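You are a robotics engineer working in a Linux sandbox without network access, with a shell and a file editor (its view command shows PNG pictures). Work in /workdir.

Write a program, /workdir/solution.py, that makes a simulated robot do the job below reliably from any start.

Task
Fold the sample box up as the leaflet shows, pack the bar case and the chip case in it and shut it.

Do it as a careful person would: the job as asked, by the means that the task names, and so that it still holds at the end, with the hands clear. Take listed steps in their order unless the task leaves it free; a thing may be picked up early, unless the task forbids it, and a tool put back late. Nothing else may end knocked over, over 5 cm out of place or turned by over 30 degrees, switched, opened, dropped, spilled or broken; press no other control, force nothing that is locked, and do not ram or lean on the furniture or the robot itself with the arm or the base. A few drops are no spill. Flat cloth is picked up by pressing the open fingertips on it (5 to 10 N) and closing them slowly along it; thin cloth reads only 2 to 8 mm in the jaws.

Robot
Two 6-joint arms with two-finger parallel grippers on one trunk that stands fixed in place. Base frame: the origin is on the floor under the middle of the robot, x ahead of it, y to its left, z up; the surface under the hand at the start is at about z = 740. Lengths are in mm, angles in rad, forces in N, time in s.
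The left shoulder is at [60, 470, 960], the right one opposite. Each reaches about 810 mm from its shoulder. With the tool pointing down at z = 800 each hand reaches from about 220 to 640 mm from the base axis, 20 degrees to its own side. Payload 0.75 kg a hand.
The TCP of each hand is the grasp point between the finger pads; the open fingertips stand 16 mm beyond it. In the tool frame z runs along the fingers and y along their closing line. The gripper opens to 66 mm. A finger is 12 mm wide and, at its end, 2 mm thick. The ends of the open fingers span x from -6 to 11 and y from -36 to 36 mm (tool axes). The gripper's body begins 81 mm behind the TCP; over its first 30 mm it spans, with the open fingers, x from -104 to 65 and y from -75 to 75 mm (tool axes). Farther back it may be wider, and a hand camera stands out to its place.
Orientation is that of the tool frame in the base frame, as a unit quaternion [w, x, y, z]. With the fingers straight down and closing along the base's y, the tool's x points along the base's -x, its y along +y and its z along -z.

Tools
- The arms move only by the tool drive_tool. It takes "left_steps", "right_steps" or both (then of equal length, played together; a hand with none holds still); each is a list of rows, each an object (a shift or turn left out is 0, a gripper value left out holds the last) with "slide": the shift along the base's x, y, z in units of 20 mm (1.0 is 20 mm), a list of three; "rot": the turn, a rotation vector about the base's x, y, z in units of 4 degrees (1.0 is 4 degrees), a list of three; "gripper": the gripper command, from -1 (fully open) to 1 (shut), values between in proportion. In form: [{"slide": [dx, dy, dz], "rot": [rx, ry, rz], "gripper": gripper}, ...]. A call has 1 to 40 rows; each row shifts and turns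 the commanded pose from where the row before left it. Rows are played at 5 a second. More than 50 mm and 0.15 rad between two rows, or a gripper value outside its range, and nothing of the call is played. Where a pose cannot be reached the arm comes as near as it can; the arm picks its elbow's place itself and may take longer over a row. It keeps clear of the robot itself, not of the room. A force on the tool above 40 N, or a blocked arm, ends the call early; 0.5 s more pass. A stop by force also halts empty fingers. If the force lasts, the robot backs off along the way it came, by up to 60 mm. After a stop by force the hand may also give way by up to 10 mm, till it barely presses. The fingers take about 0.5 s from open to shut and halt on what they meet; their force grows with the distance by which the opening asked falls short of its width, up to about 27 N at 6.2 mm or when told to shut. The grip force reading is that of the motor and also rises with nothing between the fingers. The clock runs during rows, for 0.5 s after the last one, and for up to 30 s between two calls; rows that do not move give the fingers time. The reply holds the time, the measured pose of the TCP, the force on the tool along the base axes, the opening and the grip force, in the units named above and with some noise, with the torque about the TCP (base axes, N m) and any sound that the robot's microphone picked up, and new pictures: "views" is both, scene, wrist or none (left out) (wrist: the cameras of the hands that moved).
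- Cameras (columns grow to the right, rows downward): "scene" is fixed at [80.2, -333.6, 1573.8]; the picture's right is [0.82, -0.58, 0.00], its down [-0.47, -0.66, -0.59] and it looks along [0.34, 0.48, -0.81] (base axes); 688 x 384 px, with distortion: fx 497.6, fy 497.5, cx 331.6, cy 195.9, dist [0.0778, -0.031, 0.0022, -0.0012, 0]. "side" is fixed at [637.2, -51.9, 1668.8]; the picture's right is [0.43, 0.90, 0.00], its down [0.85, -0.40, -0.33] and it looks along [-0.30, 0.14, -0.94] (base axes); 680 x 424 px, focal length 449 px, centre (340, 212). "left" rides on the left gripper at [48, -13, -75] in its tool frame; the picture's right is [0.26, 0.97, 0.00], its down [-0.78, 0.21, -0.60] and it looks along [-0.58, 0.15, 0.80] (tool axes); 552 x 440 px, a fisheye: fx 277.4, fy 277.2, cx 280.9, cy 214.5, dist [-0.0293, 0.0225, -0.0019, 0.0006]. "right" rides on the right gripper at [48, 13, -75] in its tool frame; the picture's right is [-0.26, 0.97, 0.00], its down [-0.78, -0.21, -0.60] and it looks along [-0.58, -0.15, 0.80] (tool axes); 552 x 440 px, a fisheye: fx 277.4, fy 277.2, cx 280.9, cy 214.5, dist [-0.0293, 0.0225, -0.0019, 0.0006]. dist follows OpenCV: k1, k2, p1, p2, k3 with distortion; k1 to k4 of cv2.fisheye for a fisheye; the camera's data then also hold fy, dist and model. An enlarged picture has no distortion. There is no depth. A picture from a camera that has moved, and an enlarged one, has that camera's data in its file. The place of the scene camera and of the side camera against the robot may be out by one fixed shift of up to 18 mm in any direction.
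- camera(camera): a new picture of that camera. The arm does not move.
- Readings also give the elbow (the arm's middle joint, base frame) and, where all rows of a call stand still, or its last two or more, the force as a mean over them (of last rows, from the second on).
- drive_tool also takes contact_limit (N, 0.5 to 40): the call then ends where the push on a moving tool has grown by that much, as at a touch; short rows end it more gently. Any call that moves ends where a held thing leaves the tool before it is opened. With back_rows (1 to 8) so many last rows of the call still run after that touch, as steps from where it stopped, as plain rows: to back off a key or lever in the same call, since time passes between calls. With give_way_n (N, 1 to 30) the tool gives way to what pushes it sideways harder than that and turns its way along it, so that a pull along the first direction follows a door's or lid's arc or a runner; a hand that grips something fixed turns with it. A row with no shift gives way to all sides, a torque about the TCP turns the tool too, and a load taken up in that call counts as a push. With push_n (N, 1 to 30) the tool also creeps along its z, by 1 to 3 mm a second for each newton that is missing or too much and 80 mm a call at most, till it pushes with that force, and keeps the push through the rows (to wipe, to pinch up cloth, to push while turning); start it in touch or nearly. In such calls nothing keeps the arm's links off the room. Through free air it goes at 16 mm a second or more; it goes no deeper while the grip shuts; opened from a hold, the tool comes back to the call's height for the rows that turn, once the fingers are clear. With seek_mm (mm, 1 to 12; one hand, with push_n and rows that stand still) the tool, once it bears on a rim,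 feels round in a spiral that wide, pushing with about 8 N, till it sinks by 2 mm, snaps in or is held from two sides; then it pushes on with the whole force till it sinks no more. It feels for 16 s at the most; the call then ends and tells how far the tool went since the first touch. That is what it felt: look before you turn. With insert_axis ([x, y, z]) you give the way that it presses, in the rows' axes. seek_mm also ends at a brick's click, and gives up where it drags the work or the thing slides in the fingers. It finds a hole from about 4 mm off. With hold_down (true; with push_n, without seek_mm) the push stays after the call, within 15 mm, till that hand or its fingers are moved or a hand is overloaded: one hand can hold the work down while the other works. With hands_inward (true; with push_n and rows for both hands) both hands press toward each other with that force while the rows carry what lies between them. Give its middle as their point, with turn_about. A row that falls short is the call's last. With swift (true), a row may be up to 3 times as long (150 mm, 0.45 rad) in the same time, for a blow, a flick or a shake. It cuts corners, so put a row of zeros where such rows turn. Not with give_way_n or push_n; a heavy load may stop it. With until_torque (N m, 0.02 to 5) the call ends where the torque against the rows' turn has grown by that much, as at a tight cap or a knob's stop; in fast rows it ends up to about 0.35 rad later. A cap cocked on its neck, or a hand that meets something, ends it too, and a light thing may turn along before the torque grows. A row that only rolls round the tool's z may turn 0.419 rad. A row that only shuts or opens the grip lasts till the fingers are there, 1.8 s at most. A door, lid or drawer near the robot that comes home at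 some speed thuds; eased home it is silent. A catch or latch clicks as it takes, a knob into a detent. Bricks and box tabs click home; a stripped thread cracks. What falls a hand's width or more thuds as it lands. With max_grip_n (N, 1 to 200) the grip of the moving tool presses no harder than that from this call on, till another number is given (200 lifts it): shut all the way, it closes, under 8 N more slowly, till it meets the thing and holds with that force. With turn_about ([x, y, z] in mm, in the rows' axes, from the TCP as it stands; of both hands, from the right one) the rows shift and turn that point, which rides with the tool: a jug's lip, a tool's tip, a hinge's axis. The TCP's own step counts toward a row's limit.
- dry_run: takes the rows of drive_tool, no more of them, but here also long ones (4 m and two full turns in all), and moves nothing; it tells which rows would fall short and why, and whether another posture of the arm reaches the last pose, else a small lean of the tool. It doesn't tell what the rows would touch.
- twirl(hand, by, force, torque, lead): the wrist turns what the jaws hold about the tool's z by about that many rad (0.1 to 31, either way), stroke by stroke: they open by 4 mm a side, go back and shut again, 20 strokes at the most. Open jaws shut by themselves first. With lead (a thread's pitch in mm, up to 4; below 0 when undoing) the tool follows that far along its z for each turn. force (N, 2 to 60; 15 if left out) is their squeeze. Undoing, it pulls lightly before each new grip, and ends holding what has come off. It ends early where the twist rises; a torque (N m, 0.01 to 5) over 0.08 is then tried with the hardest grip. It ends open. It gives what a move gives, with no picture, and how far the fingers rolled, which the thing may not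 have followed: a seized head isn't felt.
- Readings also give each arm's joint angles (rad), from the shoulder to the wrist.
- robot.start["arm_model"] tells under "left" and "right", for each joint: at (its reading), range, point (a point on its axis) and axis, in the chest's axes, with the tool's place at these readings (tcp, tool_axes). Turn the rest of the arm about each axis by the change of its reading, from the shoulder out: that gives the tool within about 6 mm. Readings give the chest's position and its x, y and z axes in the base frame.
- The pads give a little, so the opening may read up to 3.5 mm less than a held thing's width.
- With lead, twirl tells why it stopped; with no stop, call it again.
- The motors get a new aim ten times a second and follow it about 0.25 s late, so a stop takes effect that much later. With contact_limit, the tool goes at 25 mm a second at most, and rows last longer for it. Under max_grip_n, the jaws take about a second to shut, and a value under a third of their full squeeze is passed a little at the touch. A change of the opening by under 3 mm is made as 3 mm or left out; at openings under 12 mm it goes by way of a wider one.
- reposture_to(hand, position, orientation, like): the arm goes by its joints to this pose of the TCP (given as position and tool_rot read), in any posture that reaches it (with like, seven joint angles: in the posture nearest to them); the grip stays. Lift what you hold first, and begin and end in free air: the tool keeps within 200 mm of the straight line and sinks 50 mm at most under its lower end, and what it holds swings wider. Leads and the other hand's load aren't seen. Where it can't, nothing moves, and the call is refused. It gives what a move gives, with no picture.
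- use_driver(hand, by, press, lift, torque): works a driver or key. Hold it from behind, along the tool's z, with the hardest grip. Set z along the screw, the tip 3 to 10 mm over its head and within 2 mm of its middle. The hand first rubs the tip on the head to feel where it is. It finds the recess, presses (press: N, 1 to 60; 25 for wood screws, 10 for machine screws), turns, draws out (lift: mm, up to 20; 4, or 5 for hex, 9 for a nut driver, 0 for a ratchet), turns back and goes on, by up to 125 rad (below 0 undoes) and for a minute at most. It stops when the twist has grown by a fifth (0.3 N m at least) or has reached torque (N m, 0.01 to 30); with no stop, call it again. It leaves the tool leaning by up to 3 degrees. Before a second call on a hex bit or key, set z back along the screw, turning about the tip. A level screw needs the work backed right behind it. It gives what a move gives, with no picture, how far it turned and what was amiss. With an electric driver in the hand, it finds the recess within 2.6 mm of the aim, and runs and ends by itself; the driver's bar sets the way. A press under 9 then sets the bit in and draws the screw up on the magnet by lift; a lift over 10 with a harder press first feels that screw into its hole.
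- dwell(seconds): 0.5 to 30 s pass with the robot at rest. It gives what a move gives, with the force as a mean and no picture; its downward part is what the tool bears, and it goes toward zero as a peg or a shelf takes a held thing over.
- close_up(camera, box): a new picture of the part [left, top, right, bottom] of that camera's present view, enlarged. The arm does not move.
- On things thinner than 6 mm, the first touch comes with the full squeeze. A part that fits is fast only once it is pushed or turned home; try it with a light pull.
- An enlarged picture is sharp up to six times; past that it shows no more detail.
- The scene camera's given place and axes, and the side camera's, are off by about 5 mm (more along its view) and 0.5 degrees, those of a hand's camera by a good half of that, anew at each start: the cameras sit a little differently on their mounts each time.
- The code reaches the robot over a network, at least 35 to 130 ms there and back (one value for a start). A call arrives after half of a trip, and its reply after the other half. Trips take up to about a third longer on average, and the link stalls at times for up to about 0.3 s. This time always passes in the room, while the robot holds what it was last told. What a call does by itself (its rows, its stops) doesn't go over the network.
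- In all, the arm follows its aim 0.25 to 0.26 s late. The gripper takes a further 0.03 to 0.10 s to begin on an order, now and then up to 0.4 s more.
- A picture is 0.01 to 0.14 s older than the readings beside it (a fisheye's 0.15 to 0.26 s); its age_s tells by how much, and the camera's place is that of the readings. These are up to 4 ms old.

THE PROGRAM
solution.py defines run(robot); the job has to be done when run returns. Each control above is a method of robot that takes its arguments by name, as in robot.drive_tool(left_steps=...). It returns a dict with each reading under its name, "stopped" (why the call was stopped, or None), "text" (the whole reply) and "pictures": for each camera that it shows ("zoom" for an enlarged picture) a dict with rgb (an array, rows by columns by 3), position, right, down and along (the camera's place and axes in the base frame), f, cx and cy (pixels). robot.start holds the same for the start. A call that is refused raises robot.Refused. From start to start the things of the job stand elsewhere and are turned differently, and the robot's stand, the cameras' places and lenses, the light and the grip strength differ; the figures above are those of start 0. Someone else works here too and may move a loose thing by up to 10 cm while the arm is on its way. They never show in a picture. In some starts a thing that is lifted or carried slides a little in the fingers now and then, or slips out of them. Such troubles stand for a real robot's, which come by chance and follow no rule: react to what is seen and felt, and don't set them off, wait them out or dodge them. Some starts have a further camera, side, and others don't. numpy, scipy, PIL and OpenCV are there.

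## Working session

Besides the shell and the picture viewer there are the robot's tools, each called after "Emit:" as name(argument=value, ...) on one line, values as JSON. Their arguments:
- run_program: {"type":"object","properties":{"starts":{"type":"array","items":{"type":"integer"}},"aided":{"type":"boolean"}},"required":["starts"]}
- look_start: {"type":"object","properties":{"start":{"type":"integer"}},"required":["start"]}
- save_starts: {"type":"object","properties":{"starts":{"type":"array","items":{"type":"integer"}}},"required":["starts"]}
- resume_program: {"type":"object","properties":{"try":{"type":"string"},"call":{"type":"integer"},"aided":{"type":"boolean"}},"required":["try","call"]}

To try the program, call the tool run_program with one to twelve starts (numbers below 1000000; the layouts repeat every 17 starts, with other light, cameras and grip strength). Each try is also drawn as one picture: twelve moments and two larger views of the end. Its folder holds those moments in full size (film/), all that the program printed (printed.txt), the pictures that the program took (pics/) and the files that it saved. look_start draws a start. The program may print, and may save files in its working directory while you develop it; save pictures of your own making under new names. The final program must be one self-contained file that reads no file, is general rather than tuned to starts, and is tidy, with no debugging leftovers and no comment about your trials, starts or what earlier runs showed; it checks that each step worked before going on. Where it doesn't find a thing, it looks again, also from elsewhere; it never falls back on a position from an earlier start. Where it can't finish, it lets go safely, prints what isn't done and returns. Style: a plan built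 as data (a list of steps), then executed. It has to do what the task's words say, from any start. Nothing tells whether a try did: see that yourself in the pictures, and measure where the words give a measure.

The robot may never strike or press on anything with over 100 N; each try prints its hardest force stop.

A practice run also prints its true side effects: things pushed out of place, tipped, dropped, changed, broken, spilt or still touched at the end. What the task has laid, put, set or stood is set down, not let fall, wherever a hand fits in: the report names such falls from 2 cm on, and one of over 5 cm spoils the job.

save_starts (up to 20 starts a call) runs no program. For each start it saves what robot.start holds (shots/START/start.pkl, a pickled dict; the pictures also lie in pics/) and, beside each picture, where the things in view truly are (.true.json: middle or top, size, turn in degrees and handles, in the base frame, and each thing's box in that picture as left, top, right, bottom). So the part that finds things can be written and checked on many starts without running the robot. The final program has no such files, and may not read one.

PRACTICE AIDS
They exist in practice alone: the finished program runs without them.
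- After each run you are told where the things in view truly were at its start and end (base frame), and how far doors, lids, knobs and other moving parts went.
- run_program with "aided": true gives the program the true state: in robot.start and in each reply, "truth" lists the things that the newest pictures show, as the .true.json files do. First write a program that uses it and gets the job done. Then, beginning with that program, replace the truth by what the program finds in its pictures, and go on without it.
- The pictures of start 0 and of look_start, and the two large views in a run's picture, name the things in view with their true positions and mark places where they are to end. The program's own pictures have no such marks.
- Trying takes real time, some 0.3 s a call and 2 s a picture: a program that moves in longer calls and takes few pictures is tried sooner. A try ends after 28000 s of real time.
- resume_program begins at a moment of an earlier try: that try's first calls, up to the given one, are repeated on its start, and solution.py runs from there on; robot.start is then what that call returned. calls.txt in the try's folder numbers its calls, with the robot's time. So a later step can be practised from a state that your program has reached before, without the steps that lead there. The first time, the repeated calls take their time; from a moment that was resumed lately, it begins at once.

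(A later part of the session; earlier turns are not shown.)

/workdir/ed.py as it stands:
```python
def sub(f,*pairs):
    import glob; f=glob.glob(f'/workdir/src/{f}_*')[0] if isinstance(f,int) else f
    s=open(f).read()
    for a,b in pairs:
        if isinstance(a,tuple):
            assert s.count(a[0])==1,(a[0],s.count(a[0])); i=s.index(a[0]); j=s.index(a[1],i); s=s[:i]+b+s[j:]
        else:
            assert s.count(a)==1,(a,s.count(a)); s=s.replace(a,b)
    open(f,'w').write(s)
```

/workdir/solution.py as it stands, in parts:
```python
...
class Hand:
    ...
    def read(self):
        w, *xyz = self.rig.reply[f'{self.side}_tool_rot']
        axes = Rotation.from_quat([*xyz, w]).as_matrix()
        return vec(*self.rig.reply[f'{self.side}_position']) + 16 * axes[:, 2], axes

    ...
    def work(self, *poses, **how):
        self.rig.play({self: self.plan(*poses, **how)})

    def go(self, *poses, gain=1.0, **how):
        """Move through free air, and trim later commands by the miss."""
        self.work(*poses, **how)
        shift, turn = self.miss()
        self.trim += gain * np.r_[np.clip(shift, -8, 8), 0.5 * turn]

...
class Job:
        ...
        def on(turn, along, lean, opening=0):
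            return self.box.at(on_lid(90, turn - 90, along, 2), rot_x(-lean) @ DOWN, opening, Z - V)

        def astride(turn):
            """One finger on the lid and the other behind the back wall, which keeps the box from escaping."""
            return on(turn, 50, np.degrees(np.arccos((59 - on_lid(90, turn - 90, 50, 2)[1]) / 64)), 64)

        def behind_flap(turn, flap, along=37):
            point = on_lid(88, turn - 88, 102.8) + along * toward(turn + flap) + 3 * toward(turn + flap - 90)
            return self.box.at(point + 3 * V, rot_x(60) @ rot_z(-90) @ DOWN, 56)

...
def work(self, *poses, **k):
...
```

```bash
cd /workdir; cat src/4_moving.py; cat hooks.py; cat build.py
```

```text
# ---------------------------------------------------------------- moving

ROOM = Frame()
ROW = 0.2


def row_between(start, end):
    """The row that takes the commanded pose of the fingertips toward an end, and the pose that it reaches."""
    grasp = [tips - 16 * axes[:, 2] for tips, axes in (start, end)]
    shift, turn = grasp[1] - grasp[0], rotvec(end[1] @ start[1].T)
    share = 1 / max(1, norm(shift) / 48, norm(turn) / 0.145)
    axes = rotation(share * turn) @ start[1]
    row = {'slide': (share * shift / 20).tolist(), 'rot': (np.degrees(share * turn) / 4).tolist()}
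    return row, (grasp[0] + share * shift + 16 * axes[:, 2], axes)


class Hand:
    """One arm, and the commands that bring its fingertips to a pose in spite of its soft joints."""
    LAG = vec(2.6, 18.8, 8, 2.6, 3.4, 3.3) / 1000           # rad by which friction holds a joint back
    STIFFNESS = vec(150, 300, 230, 70, 50, 15) * 1000       # N mm per rad
    SAG = vec(0, 35, -10, 0, 3, 0) / 1000                   # rad, and below per mm of the hand's lever
    SAG_BY_LEVER = vec(0, -80, -10, 50, 160, 0) / 1e6

    def __init__(self, rig, side):
        self.rig, self.side = rig, side
        self.arm = Arm(rig.reply['arm_model'][side], vec(*rig.reply['chest position']))
        self.own = Frame(mirror=1 if side == 'left' else -1)
        self.errors, self.sense = np.zeros((2, 6))
        self.picked_at = None
        self.halt()

    def halt(self):
        """Take the pose that is read as the one that is commanded, as the robot does at a stop."""
        self.sent, self.aimed, self.trim = self.read(), self.joints(), np.zeros(6)

    def read(self):
        w, *xyz = self.rig.reply[f'{self.side}_tool_rot']
        axes = Rotation.from_quat([*xyz, w]).as_matrix()
        return vec(*self.rig.reply[f'{self.side}_position']) + 16 * axes[:, 2], axes

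    def joints(self):
        return self.arm.inverse(*self.read(), vec(*self.rig.reply[f'{self.side}_joint angles'])[Arm.JOINTS])

    @property
    def width(self):
        return self.rig.reply[f'{self.side}_width']

    def aim(self):
        return self.arm.forward(self.aimed + self.errors)[:2]

    def here(self):
        tips, axes = self.aim()
        return Pose(ROOM, tips - vec(0, 0, TABLE), axes, None)

    def miss(self):
        """The shift and the turn from where the hand is to where it is meant to be."""
        (tips, axes), (true_tips, true_axes, _) = self.aim(), self.arm.forward(self.joints() + self.errors)
        return tips - true_tips, rotvec(axes @ true_axes.T)

    def ease(self, pose):
        return self.arm.ease(*pose.in_room())

    def command(self, joints, sense, push):
        """The pose to command for true joints that are reached in a sense while exerting a force."""
        _, axes, jacobian = self.arm.forward(joints)
        lever = -jacobian[2] - np.cross(jacobian[3:].T, -110 * axes[:, 2])[:, 2]
        give = self.SAG + self.SAG_BY_LEVER * lever + self.LAG * sense + jacobian[:3].T @ push / self.STIFFNESS
        tips, axes, _ = self.arm.forward(joints - self.errors + give)
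        return tips + self.trim[:3], rotation(self.trim[3:]) @ axes

    def plan(self, *poses, speed=120, spin=32, push=(0, 0, 0), rest=0):
        """The commands that pass through poses in straight lines, exerting a force given in their frame, and then rest."""
        push = poses[0].frame.in_room()[1] @ vec(*push)
        (tips, axes), joints, commands = self.aim(), self.joints() + self.errors, []
        for pose in poses:
            end_tips, end_axes = pose.in_room()
            shift, turn = end_tips - tips, rotvec(end_axes @ axes.T)
            count = int(max(norm(shift) / speed, np.degrees(norm(turn)) / spin) / ROW - 1e-6) + 1
            for share in np.arange(1, count + 1) / count:
                change = self.arm.inverse(tips + share * shift, rotation(share * turn) @ axes, joints) - joints
                joints = joints + change
                sense = self.sense = np.where(np.abs(change) > 4e-4, np.sign(change), self.sense)
                if push.any():
                    strain = self.arm.forward(joints)[2][:3].T @ push / self.STIFFNESS
                    sense = np.where(np.abs(change) > 3e-3, sense, 0.7 * np.clip(2 * strain / self.LAG, -1, 1))
                commands.append((self.command(joints, sense, push), pose.opening))
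            tips, axes = end_tips, end_axes
        for row in range(rest):
            commands.append((self.command(joints, 0, push) if push.any() and row >= 2 else commands[-1][0], None))
        self.aimed = joints - self.errors
        return commands

    def rows(self, commands):
        """The rows that carry commands out, and the commanded pose before and after each."""
        rows, sent = [], [self.sent]
        for target, opening in commands:
            row, reached = row_between(sent[-1], target)
            rows.append(row if opening is None else {**row, 'gripper': float(np.clip(1 - opening / 33, -1, 1))})
            sent.append(reached)
        return rows, sent

    def work(self, *poses, **how):
        self.rig.play({self: self.plan(*poses, **how)})

    def go(self, *poses, gain=1.0, **how):
        """Move through free air, and trim later commands by the miss."""
        self.work(*poses, **how)
        shift, turn = self.miss()
        self.trim += gain * np.r_[np.clip(shift, -8, 8), 0.5 * turn]

    def settle(self):
        for _ in range(3):
            if norm(self.miss()[0]) > 0.8:
                self.go(self.here(), gain=0.6)

    def travel(self, pose, speed=200):
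        """Go straight to a pose, turning the tool the way that the joints allow."""
        if self.ease(pose) < -0.2:
            raise Trouble(f'the {self.side} hand cannot reach there')
        (start, _), end = self.aim(), pose.in_room()
        first, last = self.aimed + self.errors, self.arm.solve(*end)
        count = int(np.abs(last - first).max() / 0.4) + 1
        way = [Pose(ROOM, start + share * (end[0] - start) - vec(0, 0, TABLE),
                    self.arm.forward(first + share * (last - first))[1], pose.opening)
               for share in np.arange(1, count) / count]
        self.go(*way, pose, speed=speed, rest=1)

    def jaws(self, opening, rest=3):
        self.work(self.here().opened(opening), rest=rest)

    def rise(self, height, speed=120):
        here = self.here()
        if here.tips[2] < height - 1:
            self.work(here.shifted(0, 0, height - here.tips[2]), speed=speed)

    def back_off(self, distance):
        here = self.here()
        self.work(here.shifted(*-distance * here.axes[:, 2]), speed=80)


class Rig:
    """The robot, its latest readings and its two hands."""

    def __init__(self, robot):
        self.robot, self.reply, self.clicks = robot, robot.start, 0
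        self.hands = {side: Hand(self, side) for side in HANDS}

    def call(self, name, **arguments):
        try:
            reply = getattr(self.robot, name)(**arguments)
        except self.robot.Refused as refusal:
            raise Trouble(f'{name} was refused: {refusal}') from refusal
        if 'left_position' in reply:
            self.reply = reply
        self.clicks += sum(line.count('click') for line in reply['text'].splitlines() if line.startswith('heard'))
        return reply

    def wait(self, seconds):
        self.call('dwell', seconds=seconds)

    def picture(self, camera):
        return self.call('camera', camera=camera)['pictures'][camera]

    def play(self, plans):
        """Play each hand's commands, all of one length, together."""
        while left := min(map(len, plans.values())):
            parts = {hand: hand.rows(commands[:40]) for hand, commands in plans.items()}
            reply = self.call('drive_tool', **{f'{hand.side}_steps': rows for hand, (rows, _) in parts.items()})
            stop, done = reply['stopped'], min(left, 40)
            if stop and ('left the tool' not in stop or any(hand.picked_at and hand.width < 40 for hand in plans)):
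                for hand in self.hands.values():
                    hand.halt()
                raise Trouble(stop.split(';')[0])
            if stop and (row := re.search(r'row (\d+)', stop)):
                done = int(row[1])
            for hand, (_, sent) in parts.items():
                hand.sent = sent[done]
            if stop:
                self.take_up_commands()
            elif 'out of reach' in reply['text']:
                for hand in plans:
                    hand.aimed = hand.joints()
                raise Trouble('a hand fell short')
            plans = {hand: commands[done:] for hand, commands in plans.items()}

    def take_up_commands(self):
        """Command again what a harmless stop has reset."""
        self.call('drive_tool', **{f'{side}_steps': [row_between(hand.read(), hand.sent)[0]]
                                   for side, hand in self.hands.items()})




# ================================================================ DEV HOOKS
import pickle, glob, sys
np.set_printoptions(precision=1, suppress=True, linewidth=200)
import builtins
_OUT = []
def print(*a, loud=False):
    t = ' '.join(map(str, a)); _OUT.append(t); open('dev.txt', 'w').write('\n'.join(_OUT) + '\n')
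    if loud or not t.startswith((' ', '===')): builtins.print(t[:110])
TRUTH = {}; LOG = []; STATES = {}; N = [0]; SHOWN = {}
def _short(k): return ''.join(w[0] for w in k.split()) if k != 'lid' else k
def _true_angles(job):
    out = {}
    for k, v in TRUTH.items():
        if 'now' in v:
            far, near = ('right', 'left') if job.box.mirror > 0 else ('left', 'right')
            out[k.replace('sample box ', '').replace(far, 'far').replace(near, 'near').replace('lid wing', 'wing').replace('lid flap', 'flap')] = v['now']
    return out
_call = Rig.call
def call(self, name, **k):
    r = _call(self, name, **k); N[0] += 1
    if r.get('pictures'):
        TRUTH.clear(); TRUTH.update({t['name']: t for t in r.get('truth', [])})
    for l in r['text'].split('\n'):
        if l.startswith('heard') or 'out of reach' in l: print(f'   ![{N[0]}]', l[:120])
    if r.get('stopped'): print(f'   STOP[{N[0]}]', r['stopped'][:100])
    return r
Rig.call = call
_update = Tracker.update; _fit = fit; LAST = [None]
def fit(*a, **k):
    LAST.append(_fit(*a, **k)); return LAST[-1]
def update(self, thing, side, view, wide=False, og=()):
    before = dict(n=N[0], side=side, name=thing.name, pose=thing.pose.copy(), mirror=thing.mirror, angles=dict(thing.angles), doubts=dict(thing.doubts), errors=self.errors[side].copy(),
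                  seat=self.eyes[side].seat, told=self.eyes[side].told, white=view.white, cov=self.covariance.copy(), truth=dict(TRUTH), wide=wide, ta=_true_angles(JOB[0]))
    LAST.clear(); r = _update(self, thing, side, view, wide, og); f = max(LAST, key=lambda x: x.found - 2 * x.against + 25 * (x is LAST[0])); t = TRUTH.get(thing.name); LOG.append(dict(before, fit=tuple(f), ok=r))
    ta = _true_angles(JOB[0]); txt = ''
    if thing is JOB[0].box:
        for k, v in thing.angles.items():
            tv = ta.get(k)
            if thing.doubts[k] > 5 or tv is not None and abs(v - tv - SHOWN.get(k, 0)) > 3.5:
                txt += f' {_short(k)}={v:.0f}' + ('' if tv is None else f'/{tv:.0f}'); SHOWN[k] = 0 if tv is None else v - tv
    d = '' if not t else np.r_[thing.pose[:2] - t['centre'][:2], (thing.pose[2] - t['yaw'] + 90) % 180 - 90]
    if VERBOSE or not r or txt: print(f'  [{N[0]}]{side[0]} {thing.name[:3]} {f.found}/{f.against} mv{f.change[:3]} d{d}{txt}' + ('' if r else ' BAD'))
    return r
Tracker.update = update
_locate = locate
def locate(thing, views, *a, **k):
    r = _locate(thing, views, *a, **k)
    if (len(views) > 1 or a[1] < 20) and (VERBOSE or r[0] < .3): print(f'  [{N[0]}] locate {thing.name} {r[0]:.2f} {r[1]}')
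    return r
JOB = [None]; PREV = {}
def probe(tag=''):
    job = JOB[0]; job.rig.picture('side' if 'side' in job.tracker.whites else 'scene'); b = TRUTH.get('sample box', {}); ta = _true_angles(job)
    txt = ' '.join(f'{_short(k)}={v:.0f}' for k, v in sorted(ta.items()) if abs(v - PREV.get(k, 0)) > 1.5 and not PREV.update({k: v}))
    print(f'      {tag} box', *[int(x) for x in b.get('centre', [])], b.get('yaw'), b.get('tilt'), txt)
_work = Hand.work
def work(self, *poses, **k):
    f = sys._getframe(1)
    while f.f_code.co_name in ('go', 'travel', 'rise', 'jaws', 'settle', 'back_off', '<listcomp>'): f = f.f_back
    try: _work(self, *poses, **k)
    finally:
        name = f.f_code.co_name; Q = JOB[0].box.in_room()[1]; e = -self.miss()[0] @ Q
        if name in TRACE or name in PROBE or norm(e) > 12:
            print(f'    [{N[0]}]{self.side[0]} {name}:{f.f_lineno - f.f_code.co_firstlineno} e{e} F{(self.rig.reply[self.side + "_wrist_force"] @ Q).round().astype(int)} w{self.width}/{self.rig.reply[self.side + "_grip_force"]}')
        if name in PROBE and (name == 'shut' and f.f_lineno - f.f_code.co_firstlineno > 21 or sys._getframe(1).f_code.co_name not in ('go', 'rise') and name != 'shut'): probe()
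Hand.work = work
_play = Rig.play
def play(self, plans):
    _play(self, plans)
    if len(plans) > 1:
        Q = JOB[0].box.in_room()[1]
        for h in plans: print(f'    [{N[0]}]{h.side[0]} both e{-h.miss()[0] @ Q} F{(self.reply[h.side + "_wrist_force"] @ Q).round().astype(int)}')
        if PROBE: probe()
Rig.play = play
def _key(r): return (*r['left_position'], *r['right_position'], *r['left_joint angles'])
def mark(job, number):
    job.rig.wait(.5); robot, reply = job.rig.robot, job.rig.reply; job.rig.robot = job.rig.reply = None
    def flat(o): return {k: v for k, v in o.__dict__.items() if k not in ('rig', 'hand', 'things', 'eyes', 'hands', 'arm', 'own')}
    S = dict(v2=1, number=number, n=N[0], holding=job.holding and tuple(job.holding), clicks=job.rig.clicks, model=MODEL[0], tracker=flat(job.tracker), hands={s: flat(h) for s, h in job.rig.hands.items()},
             eyes={s: flat(e) for s, e in job.tracker.eyes.items()}, things=[{k: getattr(t, k) for k in ('pose', 'mirror', 'angles', 'doubts')} for t in job.tracker.things])
    job.rig.robot, job.rig.reply = robot, reply; STATES[_key(reply)] = pickle.dumps(S)
    pickle.dump(STATES, open('state.pkl', 'wb')); pickle.dump((LOG, MODEL[0]), open('log.pkl', 'wb'))
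    print(f'=== {number} {PLAN[number].title} | call {N[0]} t {reply["time_s"]:.0f}')
MODEL = [None]
def run(robot):
    first = 0; S = None
    if robot.start['time_s'] > 0:
        for f in sorted(glob.glob('/workdir/runs/*/state.pkl'))[::-1]:
            A = pickle.load(open(f, 'rb')); k = min(A, key=lambda k: np.abs(np.subtract(k, _key(robot.start))).max())
            if np.abs(np.subtract(k, _key(robot.start))).max() < .6: S = pickle.loads(A[k]); break
        robot.start.update(S['model']); robot.start['pictures'] = pickle.load(open('/workdir/shots/0/start.pkl', 'rb'))['pictures']
    MODEL[0] = {k: robot.start[k] for k in ('arm_model', 'chest position')}
    job = JOB[0] = Job(robot)
    if S:
        first = S['number'] + 1 + (S['number'] >= 5 and 'v2' not in S); N[0] = S['n']; job.holding = S['holding'] and Hold(*S['holding']); job.rig.clicks = S['clicks']; job.tracker.__dict__.update(S['tracker'])
        for s in HANDS: job.rig.hands[s].__dict__.update(S['hands'][s]); job.rig.hands[s].picked_at = None; job.tracker.eyes[s].__dict__.update(S['eyes'][s])
        for t, d in zip(job.tracker.things, S['things']): t.__dict__.update(d)
        job.packed = first > 19
    if 'BEFORE' in globals(): exec(BEFORE)
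    try:
        for number in range(first, min(UPTO + 1, len(PLAN))):
            if not carry_out(job, PLAN[number]):
                print('Not done:', PLAN[number].title); return
            mark(job, number)
            if number == 4: print('   errors', *[job.tracker.errors[s] * 1000 for s in HANDS])
    finally:
        pickle.dump((LOG, MODEL[0]), open('log.pkl', 'wb'))
import glob,sys
s=''.join(open(f).read() for f in sorted(glob.glob('/workdir/src/[1-9]_*.py')))
if sys.argv[1]!='final':
    o=dict(UPTO=99,VERBOSE=0,TRIES=5,TRACE="'lift_edge fold_side raise_front_wall press drag put pick fold_ear'.split()",PROBE="'shut roll_in_inner_wall'.split()"); o.update(a.split('=') for a in sys.argv[2:])
    s=s.replace('for job.attempt in range(5)','for job.attempt in range(TRIES)')+open('/workdir/hooks.py').read()+''.join(f'{k} = {v}\n' for k,v in o.items())
open('/workdir/solution.py','w').write(s)
```

```bash
cd /workdir; cat src/1_geometry.py src/2_models.py src/5_tracking.py
```

```text
"""Fold the sample box as its leaflet shows, pack both cases in it and shut it.

Lengths are in mm and forces in N; angles are in degrees, but for the arms' joints.
The box frame has u across the box (away from the robot), v from the front wall to the lid
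and z up from the table. The "back" hand is the one on the lid's side, the other is the "front" hand.
"""
import re
from collections import namedtuple

import cv2
import numpy as np
from scipy.linalg import block_diag
from scipy.spatial.transform import Rotation

TABLE = 740.0
HANDS = ('left', 'right')


class Trouble(Exception):
    """A step did not go as it should."""


# ---------------------------------------------------------------- geometry

def vec(*parts):
    return np.array(parts, float)


def sin(angle):
    return np.sin(np.radians(angle))


def cos(angle):
    return np.cos(np.radians(angle))


def norm(v):
    return np.linalg.norm(v, axis=-1)


def unit(v):
    return v / np.maximum(norm(v), 1e-9)[..., None]


def rotation(rotvec):
    return Rotation.from_rotvec(rotvec).as_matrix()


def rotvec(matrix):
    return Rotation.from_matrix(matrix).as_rotvec()


def about(axis, angle):
    """The turn by an angle about a unit axis."""
    x, y, z = axis
    cross = np.array([[0, -z, y], [z, 0, -x], [-y, x, 0]], float)
    return np.eye(3) + sin(angle) * cross + (1 - cos(angle)) * cross @ cross


def rot_x(angle):
    return about((1, 0, 0), angle)


def rot_y(angle):
    return about((0, 1, 0), angle)


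def rot_z(angle):
    return about((0, 0, 1), angle)


def tool_axes(along, closing):
    """Tool axes with the fingers along one direction and closing along another."""
    z = unit(along)
    y = unit(closing - z * (closing @ z))
    return np.column_stack([np.cross(y, z), y, z])


DOWN = tool_axes(vec(0, 0, -1), vec(0, 1, 0))


class Frame:
    """A level place: its pose is x, y and yaw; mirror is -1 where its second axis is turned over."""

    def __init__(self, pose=(0, 0, 0), mirror=1):
        self.pose, self.mirror, self.level = vec(*pose), mirror, TABLE

    def in_room(self, pose=None):
        """The frame's origin and axes."""
        x, y, yaw = self.pose if pose is None else pose
        return vec(x, y, self.level), rot_z(yaw) * vec(1, self.mirror, 1)

    def at(self, point, axes, opening=None, finger=None):
        """The pose that brings the grip to a point, or else the fingertip that lies in the direction finger."""
        tips = vec(*point) - 3 * axes[:, 0]
        if finger is not None:
            tips -= opening / 2 * axes[:, 1] * np.sign(axes[:, 1] @ finger)
        return Pose(self, tips, axes, opening)


class Pose(namedtuple('Pose', 'frame tips axes opening')):
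    """The middle between the fingertips and the tool's axes in a frame; an opening of None keeps the jaws."""

    def shifted(self, *shift):
        return self._replace(tips=self.tips + shift)

    def opened(self, opening):
        return self._replace(opening=opening)

    def in_room(self):
        origin, axes = self.frame.in_room()
        return origin + axes @ self.tips, axes @ self.axes * vec(1, self.frame.mirror, 1)


class Arm:
    """Kinematics from the six moving joints to the middle between the fingertips."""
    JOINTS = [0, 1, 3, 4, 5, 6]

    def __init__(self, model, chest):
        self.zero = np.array(model['at'])[self.JOINTS]
        self.limits = np.array(model['range'])[self.JOINTS]
        self.points = np.array(model['point'])[self.JOINTS] + chest
        self.axes = unit(np.array(model['axis'])[self.JOINTS])
        self.tool = Rotation.from_matrix(np.array(model['tool_axes']).T).as_matrix()
        self.tips = np.array(model['tcp']) + chest + 16 * self.tool[:, 2]

    def forward(self, joints):
        """The tips' place, the tool's axes and the Jacobian (shift above, turn below)."""
        turn, shift, points, axes = np.eye(3), np.zeros(3), [], []
        for point, axis, angle in zip(self.points, self.axes, np.degrees(joints - self.zero)):
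            points.append(turn @ point + shift)
            axes.append(turn @ axis)
            turn = turn @ about(axis, angle)
            shift = points[-1] - turn @ point
        tips, axes = turn @ self.tips + shift, np.array(axes)
        return tips, turn @ self.tool, np.vstack([np.cross(axes, tips - points).T, axes.T])

    def inverse(self, tips, axes, joints):
        """The joints near the given ones that reach a pose."""
        joints = np.array(joints, float)
        for _ in range(40):
            place, turn, jacobian = self.forward(joints)
            error = np.r_[tips - place, 200 * rotvec(axes @ turn.T)]
            if np.abs(error).max() < 0.01:
                break
            jacobian[3:] *= 200
            step = np.linalg.solve(jacobian.T @ jacobian + 4 * np.eye(6), jacobian.T @ error)
            joints += step * min(1, 0.3 / np.abs(step).max())
        return joints

    def solve(self, tips, axes):
        """The joints that reach a pose in the working posture, elbow up."""
        joints = vec(0.8, 0.6, 1.5, 0, 1, 0)
        _, turn, jacobian = self.forward(joints)
        roll = np.arctan2(axes[:, 0] @ turn[:, 1], axes[:, 0] @ turn[:, 0])
        joints[5] = roll * np.sign(jacobian[3:, 5] @ turn[:, 2])
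        joints = self.inverse(tips, axes, joints)
        joints[5] = (joints[5] + np.pi) % (2 * np.pi) - np.pi
        return joints

    def ease(self, tips, axes):
        """Above zero where a pose is clear of full stretch, a straight wrist and the joints' stops."""
        joints = self.solve(tips, axes)
        stretch = norm(tips - 216 * axes[:, 2] - self.points[1])
        room = min((joints - self.limits[:, 0]).min(), (self.limits[:, 1] - joints).min())
        return min((590 - stretch) / 100, joints[4] - 0.3, 2 * room)


# ---------------------------------------------------------------- the things

Panel = namedtuple('Panel', 'parent hinge outward outline')
CARD = 3.0

# tint weighs a colour so that the paint comes out above grey, by at least a share of its brightness
Paint = namedtuple('Paint', 'tint share hue spread labelled')
BROWN = Paint(np.float32([1, 0, -1]), 0.24, 31, 12, False)
BLUE = Paint(np.float32([-1, 0, 1]), 0.32, 218, 12, True)
RED = Paint(np.float32([1, -1, 0]), 0.36, 1, 11, True)


def blank():
    """The flat blank's panels; those at +u are 'far', those at -u 'near'."""
    def both(*half):
        return [*half, *[(-u, v) for u, v in half[::-1]]]

    panels = {
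        'base': Panel(None, None, None, both((71.5, -56.5), (71.5, 56.5))),
        'front wall': Panel('base', (0, -56.5), (0, -1), both((72, -114.3), (72, -56.5))),
        'wall top': Panel('front wall', (0, -114.3), (0, -1), both((68.5, -121.2), (68.5, -114.3))),
        'inner wall': Panel('wall top', (0, -121.2), (0, -1), both((66, -177.5), (68.5, -121.2))),
        'back wall': Panel('base', (0, 56.5), (0, 1), both((71.5, 56.5), (71.5, 114.6))),
        'lid': Panel('back wall', (0, 114.6), (0, 1), both((67.5, 114.6), (67.5, 217.4))),
        'flap': Panel('lid', (0, 217.4), (0, 1), both((62, 217.4), (50.5, 267.5)))}
    side = [(71.5, -53.3), (129.5, -53.3), (129.5, 53.3), (71.5, 53.3)]
    ear = [(74.5, 53.3), (128, 53.3), (128, 93), (118, 113), (74.5, 113)]
    wing = [(66.7, 121), (76, 123), (87, 130), (98, 144), (108, 160), (117, 176), (117, 191), (66.7, 211)]
    tab = [(21, -177.5), (23, -180.3), (55, -180.3), (57, -177.5)]
    for name, s in (('far', 1), ('near', -1)):
        panels[f'{name} side'] = Panel('base', (s * 71.5, 0), (s, 0), side * vec(s, 1))
        panels[f'{name} wing'] = Panel('lid', (s * 66.7, 0), (s, 0), wing * vec(s, 1))
        panels[f'{name} tab'] = Panel('inner wall', (0, -177.5), (0, -1), tab * vec(s, 1))
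        for end, e in (('back', 1), ('front', -1)):
            panels[f'{name} {end} ear'] = Panel(f'{name} side', (0, e * 53.3), (0, e), ear * vec(s, e))
    return panels


class Thing(Frame):
    """Convex slabs on hinges that lie on the table, and what is known of their pose.

    doubts tell by how much each crease may differ from its angle.
    """

    def __init__(self, name, panels, thickness, paint):
        super().__init__(vec(400, 0, 0))
        self.name, self.panels, self.thickness, self.paint = name, panels, thickness, paint
        self.angles = dict.fromkeys(panels, 0.0)
        self.doubts = dict.fromkeys(panels, 0.0)
        self.planes = np.tile(vec(0, 0, 1, 1e6), (len(panels), 10, 1))
        self.corners, samples = [], []
        for i, panel in enumerate(panels.values()):
            outline = np.c_[panel.outline, np.zeros(len(panel.outline))]
            faces = [vec(0, 0, s * thickness / 2) for s in (1, -1)]
            self.corners.append(np.vstack([outline + face for face in faces]))
            planes = [np.r_[unit(face), thickness / 2] for face in faces]
            for a, b in zip(outline, np.roll(outline, -1, 0)):
                normal = np.cross(unit(b - a), (0, 0, 1))
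                normal *= np.sign(normal @ (a - outline.mean(0)))
                planes.append(np.r_[normal, normal @ a])
                edges = [(a + face, b + face) for face in faces] + [(a + faces[0], a + faces[1])]
                for start, end in edges:
                    count = int((norm(end - start) - 3) / 4)
                    for along in (np.arange(count) + 1) / (count + 1):
                        samples.append(np.r_[i, start + along * (end - start), unit(end - start)])
            self.planes[i, :len(planes)] = planes
        samples = np.array(samples)
        self.owner, self.points, self.tangents = samples[:, 0].astype(int), samples[:, 1:4], samples[:, 4:]

    def placed(self, pose=None, angles=None):
        """For each panel the turn and the shift from the flat drawing to the robot's frame."""
        angles = {**self.angles, **(angles or {})}
        origin, axes = self.in_room(pose)
        found = {}
        for name, panel in self.panels.items():
            if panel.parent is None:
                found[name] = axes, origin + vec(0, 0, self.thickness / 2)
                continue
            turn, shift = found[panel.parent]
            fold, hinge = about((panel.outward[1], -panel.outward[0], 0), angles[name]), vec(*panel.hinge, 0)
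            found[name] = turn @ fold, shift + turn @ (hinge - fold @ hinge)
        return np.array([f[0] for f in found.values()]), np.array([f[1] for f in found.values()])

    def edges(self, placed):
        """Points along all edges, and the edges' directions there."""
        turns, shifts = placed[0][self.owner], placed[1][self.owner]
        return np.einsum('nij,nj->ni', turns, self.points) + shifts, np.einsum('nij,nj->ni', turns, self.tangents)

    def extent(self):
        """How far the thing reaches beyond its origin along the robot's axes."""
        return self.edges(self.placed())[0].max(0) - self.in_room()[0]

    def depth(self, placed, eye, rays):
        """How far along each ray the thing is hit; infinite where it is missed."""
        normals = np.einsum('nij,nmj->nmi', placed[0], self.planes[..., :3])
        gaps = self.planes[..., 3] - np.einsum('nmi,ni->nm', normals, eye - placed[1])
        rates = (normals.reshape(-1, 3) @ rays.T).reshape(*gaps.shape, -1) + 1e-12
        hits = gaps[..., None] / rates
        enter, leave = np.where(rates < 0, hits, 0).max(1), np.where(rates > 0, hits, np.inf).min(1)
        return np.where(enter < leave, enter, np.inf).min(0)


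def sample_box():
    return Thing('sample box', blank(), CARD, BROWN)


def case(name, length, width, paint):
    outline = [(-1, -1), (1, -1), (1, 1), (-1, 1)] * vec(length, width) / 2
    return Thing(name, {name: Panel(None, None, None, outline)}, 16.0, paint)


# ---------------------------------------------------------------- keeping track

class Eye:
    """A hand's camera and its seat in the fingertips' frame."""

    def __init__(self, hand, shot):
        tips, axes = hand.read()
        view = View(shot, np.ones(3))
        self.hand, self.seats = hand, []
        self.told = axes.T @ (view.eye - tips), axes.T @ view.axes
        self.seat = self.told

    def refine(self, view):
        """Improve the seat with one more picture of the open fingers."""
        self.seats.append(fit_seat(View(view.shot, view.white), *self.told, self.hand.width))
        change = np.median(self.seats, 0)
        self.seat = self.told[0] + change[:3], rotation(change[3:]) @ self.told[1]

    def camera(self, shot, errors):
        """The camera's pose at a shot, as a function of a change of the joint errors."""
        view, arm = View(shot, np.ones(3)), self.hand.arm
        axes = Rotation.from_matrix(view.axes @ self.told[1].T).as_matrix()
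        joints = arm.inverse(view.eye - axes @ self.told[0], axes, self.hand.joints()) + errors

        def pose(change):
            tips, axes, _ = arm.forward(joints + change)
            return tips + axes @ self.seat[0], axes @ self.seat[1]

        return pose


class Tracker:
    """The things' poses and the arms' joint errors, kept as one Gaussian that each hand's picture narrows."""
    PASSING = np.diag([0] * 3 + [0.003 ** 2] * 6)       # the part of the joint errors that changes with posture

    def __init__(self, rig, things):
        shots = rig.reply['pictures']
        self.rig, self.things = rig, things
        self.whites = {camera: white_of(shot['rgb']) for camera, shot in shots.items()}
        self.eyes = {side: Eye(hand, shots[side]) for side, hand in rig.hands.items()}
        self.errors = {side: np.zeros(6) for side in HANDS}
        self.slots = {side: np.arange(6) + 6 * i for i, side in enumerate(HANDS)}
        self.slots.update({thing.name: np.arange(3) + 12 + 3 * i for i, thing in enumerate(things)})
        self.covariance = np.diag([0.03 ** 2] * 12 + [1.0] * 3 * len(things))

    def view(self, camera):
        view = View(self.rig.picture(camera), self.whites[camera])
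        if camera in self.eyes:
            view.eye, view.axes = self.eyes[camera].camera(view.shot, self.errors[camera])(0)
        return view

    def loosen(self, thing, shift, turn):
        """Allow for a thing having moved."""
        slot = self.slots[thing.name]
        self.covariance[slot, slot] += vec(shift, shift, turn) ** 2

    def search(self, thing, views, yaws, reach):
        """Look for a thing all over the table; return whether it was found."""
        score, pose = locate(thing, views, yaws, reach)
        if score > 0.6:
            thing.pose = pose
            self.loosen(thing, 30, 8)
        return score > 0.6

    def update(self, thing, side, view, wide=False, other_guesses=()):
        """Take in a hand's picture of a thing; return whether it agrees with what is known."""
        chosen = np.r_[self.slots[thing.name], self.slots[side]]
        prior = self.covariance[np.ix_(chosen, chosen)] + self.PASSING
        camera = self.eyes[side].camera(view.shot, self.errors[side])
        first = np.zeros(3)
        if wide:
            view.eye, view.axes = camera(0)
            first = locate(thing, [view], thing.pose[2] + np.arange(-12, 13, 6), 60)[1] - thing.pose
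        result = fit(thing, view, camera, prior, first, {})
        for guess in other_guesses:
            other = fit(thing, view, camera, prior, first, guess)
            if other.found - 2 * other.against > result.found - 2 * result.against + 25:
                result = other
        surprise = np.abs(result.change) / np.sqrt(np.diag(prior))
        if result.found < 25 or result.against > 8 + 0.2 * result.found or surprise[:3].max() > 4:
            return False
        gain = self.covariance[:, chosen] @ np.linalg.inv(prior)
        change = gain @ result.change
        self.covariance -= gain @ (prior - result.covariance) @ gain.T
        for each in self.things:
            each.pose = each.pose + change[self.slots[each.name]]
        for name, hand in self.rig.hands.items():
            self.errors[name] = self.errors[name] + change[self.slots[name]]
            hand.errors = hand.errors + change[self.slots[name]]
        self.rig.hands[side].errors = self.errors[side] + result.change[3:] - change[self.slots[side]]
        thing.angles.update(result.angles)
        return True
```

```bash
cd /workdir; ls runs | tail -8; cat runs/066*/dev.txt | cut -c1-170; ls runs/066*/ runs/066*/film
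```

```text
062_start44
062_start45
062_start49
062_start50
063_start39
064_start39
065_start39
066_start39
  [582]l sam 84/0 mv[-0.  -0.6 -0.4] d[-4.1 -4.9 -0.9] wt=84/95 iw=95/84 fbe=95/90
  [585]r sam 119/0 mv[ 1.2  3.1 -0.7] d[-3.  -1.1 -1.1] nbe=95/91
  [591]l sam 220/0 mv[ 0.8 -2.7  0.4] d[-2.2 -2.8 -0.7] bw=40/42
    [592]l shut:18 e[ 0.6 -0.2  4.3] F[ 7 -6  1] w0.0/23.5
    [593]l shut:19 e[-1.6  4.9 -8.4] F[-4  3  4] w0.0/23.9
    [594]l shut:20 e[ 2.3 -0.2 -0.6] F[-6  6  4] w0.0/23.9
    [595]l shut:21 e[ 4.7 -1.6  0.3] F[-1  3 -4] w0.0/24.2
    [596]l shut:22 e[-2.6  0.1  4.5] F[-7  9  1] w0.0/23.9
       box 366 0 744 3.0 2 bw=90 fbe=90 fs=90 fw=94 f=53 fw=90 iw=84 lid=46 nbe=91 ns=90 nw=95 wt=95
    [598]l shut:23 e[-3.6  0.3 -6. ] F[ 0 -2  5] w64.1/0.6
       box 366 0 743 3.0 1 lid=56
    [600]r shut:25 e[ 0.6  0.3 -2.2] F[ 5  5 -6] w55.9/0.0
       box 366 -3 741 2.0 0 lid=54
    [602]r shut:26 e[1.1 0.6 2.3] F[-6 -6  2] w55.9/0.0
       box 366 -3 741 2.0 0 
    [604]r shut:27 e[0.6 1.6 2.1] F[2 3 2] w55.9/0.0
       box 366 -3 741 2.0 0 
    [606]r shut:28 e[ 0.8 -1.1  0.6] F[ -5 -11   4] w55.9/0.1
       box 366 0 741 3.0 0 bw=85 f=114 lid=66
    [608]l both e[-1.6 -0.2 -3.2] F[-6 11  8]
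    [608]r both e[-1.5 -0.7 -2.4] F[ 4  2 -3]
       box 367 -1 741 3.0 0 bw=90 f=139 lid=72
    [610]r shut:34 e[-0.6  0.6 -2.8] F[ 7  4 -6] w55.9/0.0
       box 367 -1 741 3.0 0 f=100 lid=76
    [612]l shut:35 e[-3.4  1.1 -4.1] F[-4  8  8] w64.1/0.7
       box 367 -1 741 3.0 0 f=87 lid=93
    [615]l shut:37 e[-3.  -2.  -4.9] F[ 7 -6 -5] w63.8/0.0
       box 367 -2 741 3.0 0 bw=88
    [617]l shut:38 e[-0.9 -2.3 -3.5] F[-1  1 -5] w63.8/0.0
       box 367 -2 741 3.0 0 
  [624]l sam 109/0 mv[ 1.2 -2.1  0.2] d[-2.  -1.8 -0.5] bw=88/88 lid=92/93
  [625]l sam 110/0 mv[-0.1 -0.8 -0.4] d[-2.1 -2.6 -0.9] lid=92/93
=== 21 shut the box | call 627 t 1096
runs/066_start39/:
calls.txt
dev.txt
film
film.png
log.pkl
pics
printed.txt
solution.py
state.pkl

runs/066_start39/film:
00_1009s.png
01_1009s.png
02_1009s.png
03_1068s.png
04_1068s.png
05_1068s.png
06_1068s.png
07_1068s.png
08_1068s.png
09_1096s.png
10_1096s.png
11_1096s.png
```

```bash
cd /workdir; sed -i "s/a.split('=') for a/a.split('=',1) for a/" build.py
cat > t.py <<'E'
from ed import sub
sub(6,
("on(122, 76, 52), on(131, 76, 42), on(140, 74, 30), speed=40","on(122, 76, 52), on(130, 76, 43), on(137, 74, 32), speed=40"),
("hand.work(on(141, 64, 30, 64), on(141, 50, 34, 64), astride(142), speed=40, push=-3 * Z, rest=2)","hand.work(on(138, 64, 32, 64), on(138, 50, 36, 64), astride(139), speed=40, push=-2 * Z, rest=2)"),
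("tucker.go(behind_flap(143, 15), behind_flap(143, 30), speed=70, rest=1)","tucker.go(behind_flap(140, 15), behind_flap(140, 30), speed=70, rest=1)"),
("behind_flap(143, flap) for flap in np.linspace(42, 112, 7)","behind_flap(140, flap) for flap in np.linspace(42, 110, 7)"),
("[(146, 113, 37), (150, 113, 35), (154, 112, 30), (158, 109, 24), (162, 105, 17)]","[(143, 111, 37), (147, 111, 36), (151, 109, 34), (155, 106, 30), (159, 102, 25)]"),
)
E
python3 t.py; python3 build.py dev TRIES=2 "PROBE=['shut']" "BEFORE='Job.see_profile=lambda s,*c,_sp=Job.see_profile:(_sp(s,*c), s.box.pose.__iadd__(vec(0,-4*(len(c)==1),0)))[0]'"; tail -7 solution.py
```

```text
        pickle.dump((LOG, MODEL[0]), open('log.pkl', 'wb'))
UPTO = 99
VERBOSE = 0
TRIES = 2
TRACE = 'lift_edge fold_side raise_front_wall press drag put pick fold_ear'.split()
PROBE = ['shut']
BEFORE = 'Job.see_profile=lambda s,*c,_sp=Job.see_profile:(_sp(s,*c), s.box.pose.__iadd__(vec(0,-4*(len(c)==1),0)))[0]'
```

Emit:
resume_program(try="062_start39", call=579, aided=true)

```text
start 39: the program ran to its end; ended at 1096 s after 48 calls; force stops 0; side effects: none; picture: runs/067_start39/film.png
truly, at the start (base frame, mm): sample box middle [378.0, 77.0, 741.0], turned 33.0 degrees; bar case middle [264.0, -126.0, 748.0], turned 172.0 degrees; sample box inside top [377.0, 78.0, 743.0], turned 33.0 degrees; chip case middle [366.0, -234.0, 748.0], turned -71.0 degrees; sample box back wall middle [331.0, 149.0, 741.0], turned to -0.0 degrees (shut 90.0, open 0.0); sample box left side middle [294.0, 22.0, 741.0], turned to -0.0 degrees (shut 90.0, open 0.0); sample box left back ear middle [249.0, 91.0, 741.0], turned to 0.0 degrees (shut 90.0, open 0.0); sample box front wall middle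 [425.0, 5.0, 741.0], turned to -0.0 degrees (shut 90.0, open 0.0); sample box right side middle [462.0, 132.0, 741.0], turned to -0.0 degrees (shut 90.0, open 0.0); sample box left front ear middle [339.0, -47.0, 741.0], turned to -0.0 degrees (shut 90.0, open 0.0); sample box right back ear middle [417.0, 201.0, 741.0], turned to 0.0 degrees (shut 90.0, open 0.0); sample box lid middle [287.0, 216.0, 741.0], turned to -0.0 degrees (shut 90.0, open 0.0); sample box wall top middle [442.0, -22.0, 741.0], turned to -0.0 degrees (shut 90.0, open 0.0); sample box left lid wing middle [213.0, 171.0, 741.0], turned to 0.0 degrees (shut 90.0, open 0.0); sample box right front ear middle [507.0, 62.0, 741.0], turned to -0.0 degrees (shut 90.0, open 0.0); sample box inner wall middle [460.0, -49.0, 741.0], turned to -0.0 degrees (shut 90.0, open 0.0)
truly, at the end (base frame, mm): sample box wall top middle [369.0, -58.0, 799.0], turned to 94.8 degrees (shut 90.0, open 0.0); sample box front wall middle [370.0, -61.0, 771.0], turned to 89.5 degrees (shut 90.0, open 0.0); sample box inner wall middle [369.0, -54.0, 770.0], turned to 84.4 degrees (shut 90.0, open 0.0); sample box back wall middle [363.0, 53.0, 771.0], turned to 88.0 degrees (shut 90.0, open 0.0); sample box lid flap middle [369.0, -50.0, 771.0], turned to 85.3 degrees (shut 90.0, open 0.0); sample box left back ear middle [321.0, 46.0, 771.0], turned to 89.7 degrees (shut 90.0, open 0.0); sample box lid middle [366.0, 3.0, 797.0], turned to 94.5 degrees (shut 90.0, open 0.0); sample box left side middle [295.0, -9.0, 771.0], turned to 89.9 degrees (shut 90.0, open 0.0); sample box left lid wing middle [301.0, -3.0, 777.0], turned to 94.8 degrees (shut 90.0, open 0.0); sample box right side middle [438.0, 0.0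, 771.0], turned to 89.9 degrees (shut 90.0, open 0.0); leaflet middle [668.0, 96.0, 873.0], turned -81.0 degrees
truly, parts that move: sample box back wall turns from 90 (shut) to 0 (open) degrees: -0 at the start, -0 to 90.5 on the way, 88 at the end; sample box left side turns from 90 (shut) to 0 (open) degrees: -0 at the start, -0 to 89.9 on the way, 89.9 at the end; sample box left back ear turns from 90 (shut) to 0 (open) degrees: 0 at the start, 0 to 91.4 on the way, 89.7 at the end; sample box front wall turns from 90 (shut) to 0 (open) degrees: -0 at the start, -0 to 90.1 on the way, 89.5 at the end; sample box right side turns from 90 (shut) to 0 (open) degrees: -0 at the start, -0 to 89.9 on the way, 89.9 at the end; sample box left front ear turns from 90 (shut) to 0 (open) degrees: -0 at the start, -0 to -0 on the way, -0 at the end; sample box right back ear turns from 90 (shut) to 0 (open) degrees: 0 at the start, 0 to 91 on the way, 89.7 at the end; sample box lid turns from 90 (shut) to 0 (open) degrees: -0 at the start, -0 to 94.5 on the way, 94.5 at the end
```

```bash
cd /workdir; cat runs/067*/dev.txt | cut -c1-170
```

```text
  [582]l sam 83/0 mv[ 0.  -0.6 -0.4] d[-4.  -4.9 -0.9] wt=84/95 iw=95/84 fbe=95/90
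  [585]r sam 111/0 mv[ 1.   3.6 -0.6] d[-3.2 -0.7 -1.2] nbe=95/91
    [589]r press:7 e[ 1.9 -0.5 -0.5] F[-2 -2 17] w55.9/0.2
  [591]l sam 212/0 mv[ 0.9 -2.7  0.5] d[-2.3 -2.4 -0.7] bw=40/42
    [592]l shut:18 e[ 0.7 -1.   4.9] F[ 7 -4  1] w0.0/24.2
    [593]l shut:19 e[-1.9  5.6 -7.8] F[-6  4  4] w0.0/24.4
    [594]l shut:20 e[ 1.7  1.1 -1.7] F[-5  9  3] w0.0/24.2
    [595]l shut:21 e[ 3.5 -1.  -2. ] F[ 0  4 -5] w0.0/24.2
    [596]l shut:22 e[-1.6 -0.8  6.3] F[-6  8  1] w0.0/23.9
       box 366 1 743 3.0 2 bw=90 fbe=90 fs=90 fw=94 f=53 fw=90 iw=84 lid=44 nbe=91 ns=90 nw=95 wt=95
    [598]l shut:23 e[-1.3  2.6 -5.1] F[0 1 5] w64.3/1.1
       box 366 0 742 3.0 1 lid=53
    [600]r shut:25 e[-0.7  0.2 -1.2] F[ 3  4 -5] w55.9/0.0
       box 366 -5 741 2.0 0 lid=50
    [602]r shut:26 e[0.5 0.7 2.1] F[-6 -6  2] w55.9/0.0
       box 366 -5 741 2.0 0 
    [604]r shut:27 e[-0.2  1.3  1.9] F[2 2 3] w55.9/0.0
       box 366 -5 741 2.0 0 
    [606]r shut:28 e[ 1.  -0.4  1.6] F[ -5 -10   5] w55.9/0.1
       box 366 -4 741 3.0 0 bw=84 f=108 lid=62
    [608]l both e[-1.3  0.6 -2.8] F[-6 11  7]
    [608]r both e[ 0.1 -0.2  1.5] F[ 4 -2 -1]
       box 366 -4 741 3.0 0 bw=90 f=125 lid=70
    [610]r shut:34 e[-0.   0.5 -2.2] F[ 6  4 -6] w55.9/0.0
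       box 366 -4 741 3.0 0 f=102 lid=72
    [612]l shut:35 e[-3.4  1.5 -3.9] F[-6  8  7] w64.1/1.5
       box 366 -4 741 3.0 0 f=86 lid=94
    [615]l shut:37 e[-2.9 -0.9 -4.5] F[ 6 -7 -6] w63.8/0.0
       box 366 -4 741 3.0 0 bw=88
    [617]l shut:38 e[-0.8 -1.7 -3.3] F[-1  1 -4] w63.8/0.0
       box 366 -4 741 3.0 0 
  [624]l sam 111/0 mv[ 0.5 -1.7  0.4] d[-1.9 -3.1 -0.3] bw=88/88 lid=91/94
  [625]l sam 109/0 mv[-0.2  0.1  0. ] d[-2.  -3.  -0.3] lid=92/94
=== 21 shut the box | call 627 t 1096
```

```bash
cd /workdir; python3 build.py dev TRIES=2 "PROBE=['shut']" "BEFORE='Job.see_profile=lambda s,*c,_sp=Job.see_profile:(_sp(s,*c), s.box.pose.__iadd__(vec(4*(len(c)==1),6*(len(c)==1),0)), setattr(s.hand(\"front\"),\"command\",lambda *a,h=s.hand(\"front\"):(lambda r:(r[0]+vec(0,-5,0),r[1]))(Hand.command(h,*a))), setattr(s.hand(\"front\"),\"go\",lambda *a,h=s.hand(\"front\"),**k:Hand.go(h,*a,**dict(k,gain=0))))[0]'"; tail -1 solution.py; python3 -c "import ast;ast.parse(open('/workdir/solution.py').read())"
```

```text
BEFORE = 'Job.see_profile=lambda s,*c,_sp=Job.see_profile:(_sp(s,*c), s.box.pose.__iadd__(vec(4*(len(c)==1),6*(len(c)==1),0)), setattr(s.hand("front"),"command",lambda *a,h=s.hand("front"):(lambda r:(r[0]+vec(0,-5,0),r[1]))(Hand.command(h,*a))), setattr(s.hand("front"),"go",lambda *a,h=s.hand("front"),**k:Hand.go(h,*a,**dict(k,gain=0))))[0]'
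```

Emit:
resume_program(try="062_start39", call=579, aided=true)

```text
start 39: the program crashed; ended at 1096 s after 48 calls; force stops 0; side effects: none; picture: runs/068_start39/film.png
truly, at the start (base frame, mm): sample box middle [378.0, 77.0, 741.0], turned 33.0 degrees; bar case middle [264.0, -126.0, 748.0], turned 172.0 degrees; sample box inside top [377.0, 78.0, 743.0], turned 33.0 degrees; chip case middle [366.0, -234.0, 748.0], turned -71.0 degrees; sample box back wall middle [331.0, 149.0, 741.0], turned to -0.0 degrees (shut 90.0, open 0.0); sample box left side middle [294.0, 22.0, 741.0], turned to -0.0 degrees (shut 90.0, open 0.0); sample box left back ear middle [249.0, 91.0, 741.0], turned to 0.0 degrees (shut 90.0, open 0.0); sample box front wall middle [425.0, 5.0, 741.0], turned to -0.0 degrees (shut 90.0, open 0.0); sample box right side middle [462.0, 132.0, 741.0], turned to -0.0 degrees (shut 90.0, open 0.0); sample box left front ear middle [339.0, -47.0, 741.0], turned to -0.0 degrees (shut 90.0, open 0.0); sample box right back ear middle [417.0, 201.0, 741.0], turned to 0.0 degrees (shut 90.0, open 0.0); sample box lid middle [287.0, 216.0, 741.0], turned to -0.0 degrees (shut 90.0, open 0.0); sample box wall top middle [442.0, -22.0, 741.0], turned to -0.0 degrees (shut 90.0, open 0.0); sample box left lid wing middle [213.0, 171.0, 741.0], turned to 0.0 degrees (shut 90.0, open 0.0); sample box right front ear middle [507.0, 62.0, 741.0], turned to -0.0 degrees (shut 90.0, open 0.0); sample box inner wall middle [460.0, -49.0, 741.0], turned to -0.0 degrees (shut 90.0, open 0.0)
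truly, at the end (base frame, mm): sample box wall top middle [370.0, -59.0, 799.0], turned to 94.9 degrees (shut 90.0, open 0.0); sample box front wall middle [370.0, -62.0, 771.0], turned to 89.5 degrees (shut 90.0, open 0.0); sample box inner wall middle [370.0, -55.0, 770.0], turned to 84.3 degrees (shut 90.0, open 0.0); sample box back wall middle [364.0, 52.0, 771.0], turned to 88.0 degrees (shut 90.0, open 0.0); sample box lid flap middle [369.0, -51.0, 770.0], turned to 85.0 degrees (shut 90.0, open 0.0); sample box left back ear middle [322.0, 46.0, 771.0], turned to 89.7 degrees (shut 90.0, open 0.0); sample box lid middle [367.0, 1.0, 797.0], turned to 94.8 degrees (shut 90.0, open 0.0); sample box left side middle [295.0, -9.0, 771.0], turned to 89.8 degrees (shut 90.0, open 0.0); sample box left lid wing middle [301.0, -4.0, 777.0], turned to 94.6 degrees (shut 90.0, open 0.0); sample box right side middle [438.0, -2.0, 771.0], turned to 89.9 degrees (shut 90.0, open 0.0); leaflet middle [668.0, 96.0, 873.0], turned -81.0 degrees
truly, parts that move: sample box back wall turns from 90 (shut) to 0 (open) degrees: -0 at the start, -0 to 90.5 on the way, 88 at the end; sample box left side turns from 90 (shut) to 0 (open) degrees: -0 at the start, -0 to 89.9 on the way, 89.8 at the end; sample box left back ear turns from 90 (shut) to 0 (open) degrees: 0 at the start, 0 to 90.9 on the way, 89.7 at the end; sample box front wall turns from 90 (shut) to 0 (open) degrees: -0 at the start, -0 to 89.5 on the way, 89.5 at the end; sample box right side turns from 90 (shut) to 0 (open) degrees: -0 at the start, -0 to 89.9 on the way, 89.9 at the end; sample box left front ear turns from 90 (shut) to 0 (open) degrees: -0 at the start, -0 to -0 on the way, -0 at the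 end; sample box right back ear turns from 90 (shut) to 0 (open) degrees: 0 at the start, 0 to 90.8 on the way, 89.7 at the end; sample box lid turns from 90 (shut) to 0 (open) degrees: -0 at the start, -0 to 94.8 on the way, 94.8 at the end
Traceback (most recent call last):
  File "solution.py", line 1584, in run
    mark(job, number)
    ~~~~^^^^^^^^^^^^^
  File "solution.py", line 1561, in mark
    job.rig.robot, job.rig.reply = robot, reply; STATES[_key(reply)] = pickle.dumps(S)
                                                                       ~~~~~~~~~~~~^^^
AttributeError: Can't get local object '<lambda>.<locals>.<lambda>'
```

```bash
cd /workdir; cat runs/068*/dev.txt | cut -c1-170
```

```text
  [582]l sam 83/0 mv[-0.  -0.6 -0.4] d[-4.1 -4.9 -0.9] wt=84/95 iw=95/84 fbe=95/90
  [585]r sam 113/0 mv[ 1.2  3.  -0.6] d[-3.1 -1.3 -1. ] nbe=95/91
    [590]r press:7 e[ 2.1 -0.8 -0.4] F[ 5  5 17] w55.9/0.0
  [592]l sam 211/0 mv[ 1.1 -2.2  0.3] d[-2.  -2.5 -0.8] bw=40/42
    [593]l shut:18 e[0.7 0.1 5.5] F[ 6 -3  1] w0.0/24.1
    [594]l shut:19 e[-1.2  2.5 -7.6] F[-5  4  5] w0.0/24.4
    [595]l shut:20 e[ 1.8  1.4 -0. ] F[-6  7  5] w0.0/23.8
    [596]l shut:21 e[ 2.6 -0.5  0.6] F[-1  2 -4] w0.0/24.9
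    [597]l shut:22 e[-0.9  0.6  5.1] F[-5  9  2] w0.0/23.9
       box 366 0 745 3.0 3 bw=90 fbe=90 fs=90 fw=94 f=53 fw=90 iw=84 lid=38 nbe=91 ns=90 nw=95 wt=95
    [599]l shut:23 e[-1.9 -0.9 -4.4] F[ 1 -2  4] w64.1/0.8
       box 366 -1 743 3.0 2 lid=46
    [601]r shut:25 e[-2.3 -5.7 -3.4] F[-6 -3  3] w55.9/0.1
       box 366 -6 741 3.0 0 lid=42
    [603]r shut:26 e[-1.  -4.6  1.9] F[-6 -5  2] w55.9/0.1
       box 366 -6 741 3.0 0 
    [606]r shut:28 e[-0.6 -3.9  3.6] F[-6 -9  4] w55.9/0.0
       box 367 -5 741 3.0 0 bw=83 f=119 lid=58
    [608]l both e[-1.1 -1.9 -4.3] F[-3  9  8]
    [608]r both e[-2.2 -3.8  1.7] F[ 4  1 -2]
       box 367 -5 741 3.0 0 bw=89 f=140 lid=69
    [610]r shut:34 e[-1.7 -4.8  0.5] F[ 6  4 -5] w55.9/0.1
       box 367 -5 741 3.0 0 f=102
    [612]l shut:35 e[-1.9 -0.6 -3.6] F[-5  6  9] w64.3/1.0
       box 367 -5 741 3.0 0 f=86 lid=94
    [615]l shut:37 e[-2.7 -1.4 -5.7] F[ 7 -7 -4] w63.8/0.0
       box 367 -6 742 3.0 0 
    [617]l shut:38 e[-1.  -1.6 -4.4] F[-1  2 -5] w63.8/0.1
       box 367 -6 742 3.0 0 
  [624]l sam 105/0 mv[-2.3 -9.   0.4] d[-1.3  1.5 -0.3] bw=89/88 lid=92/95
  [625]l sam 106/0 mv[-0.6 -2.5 -0.4] d[-1.9 -0.9 -0.7] lid=92/95
```

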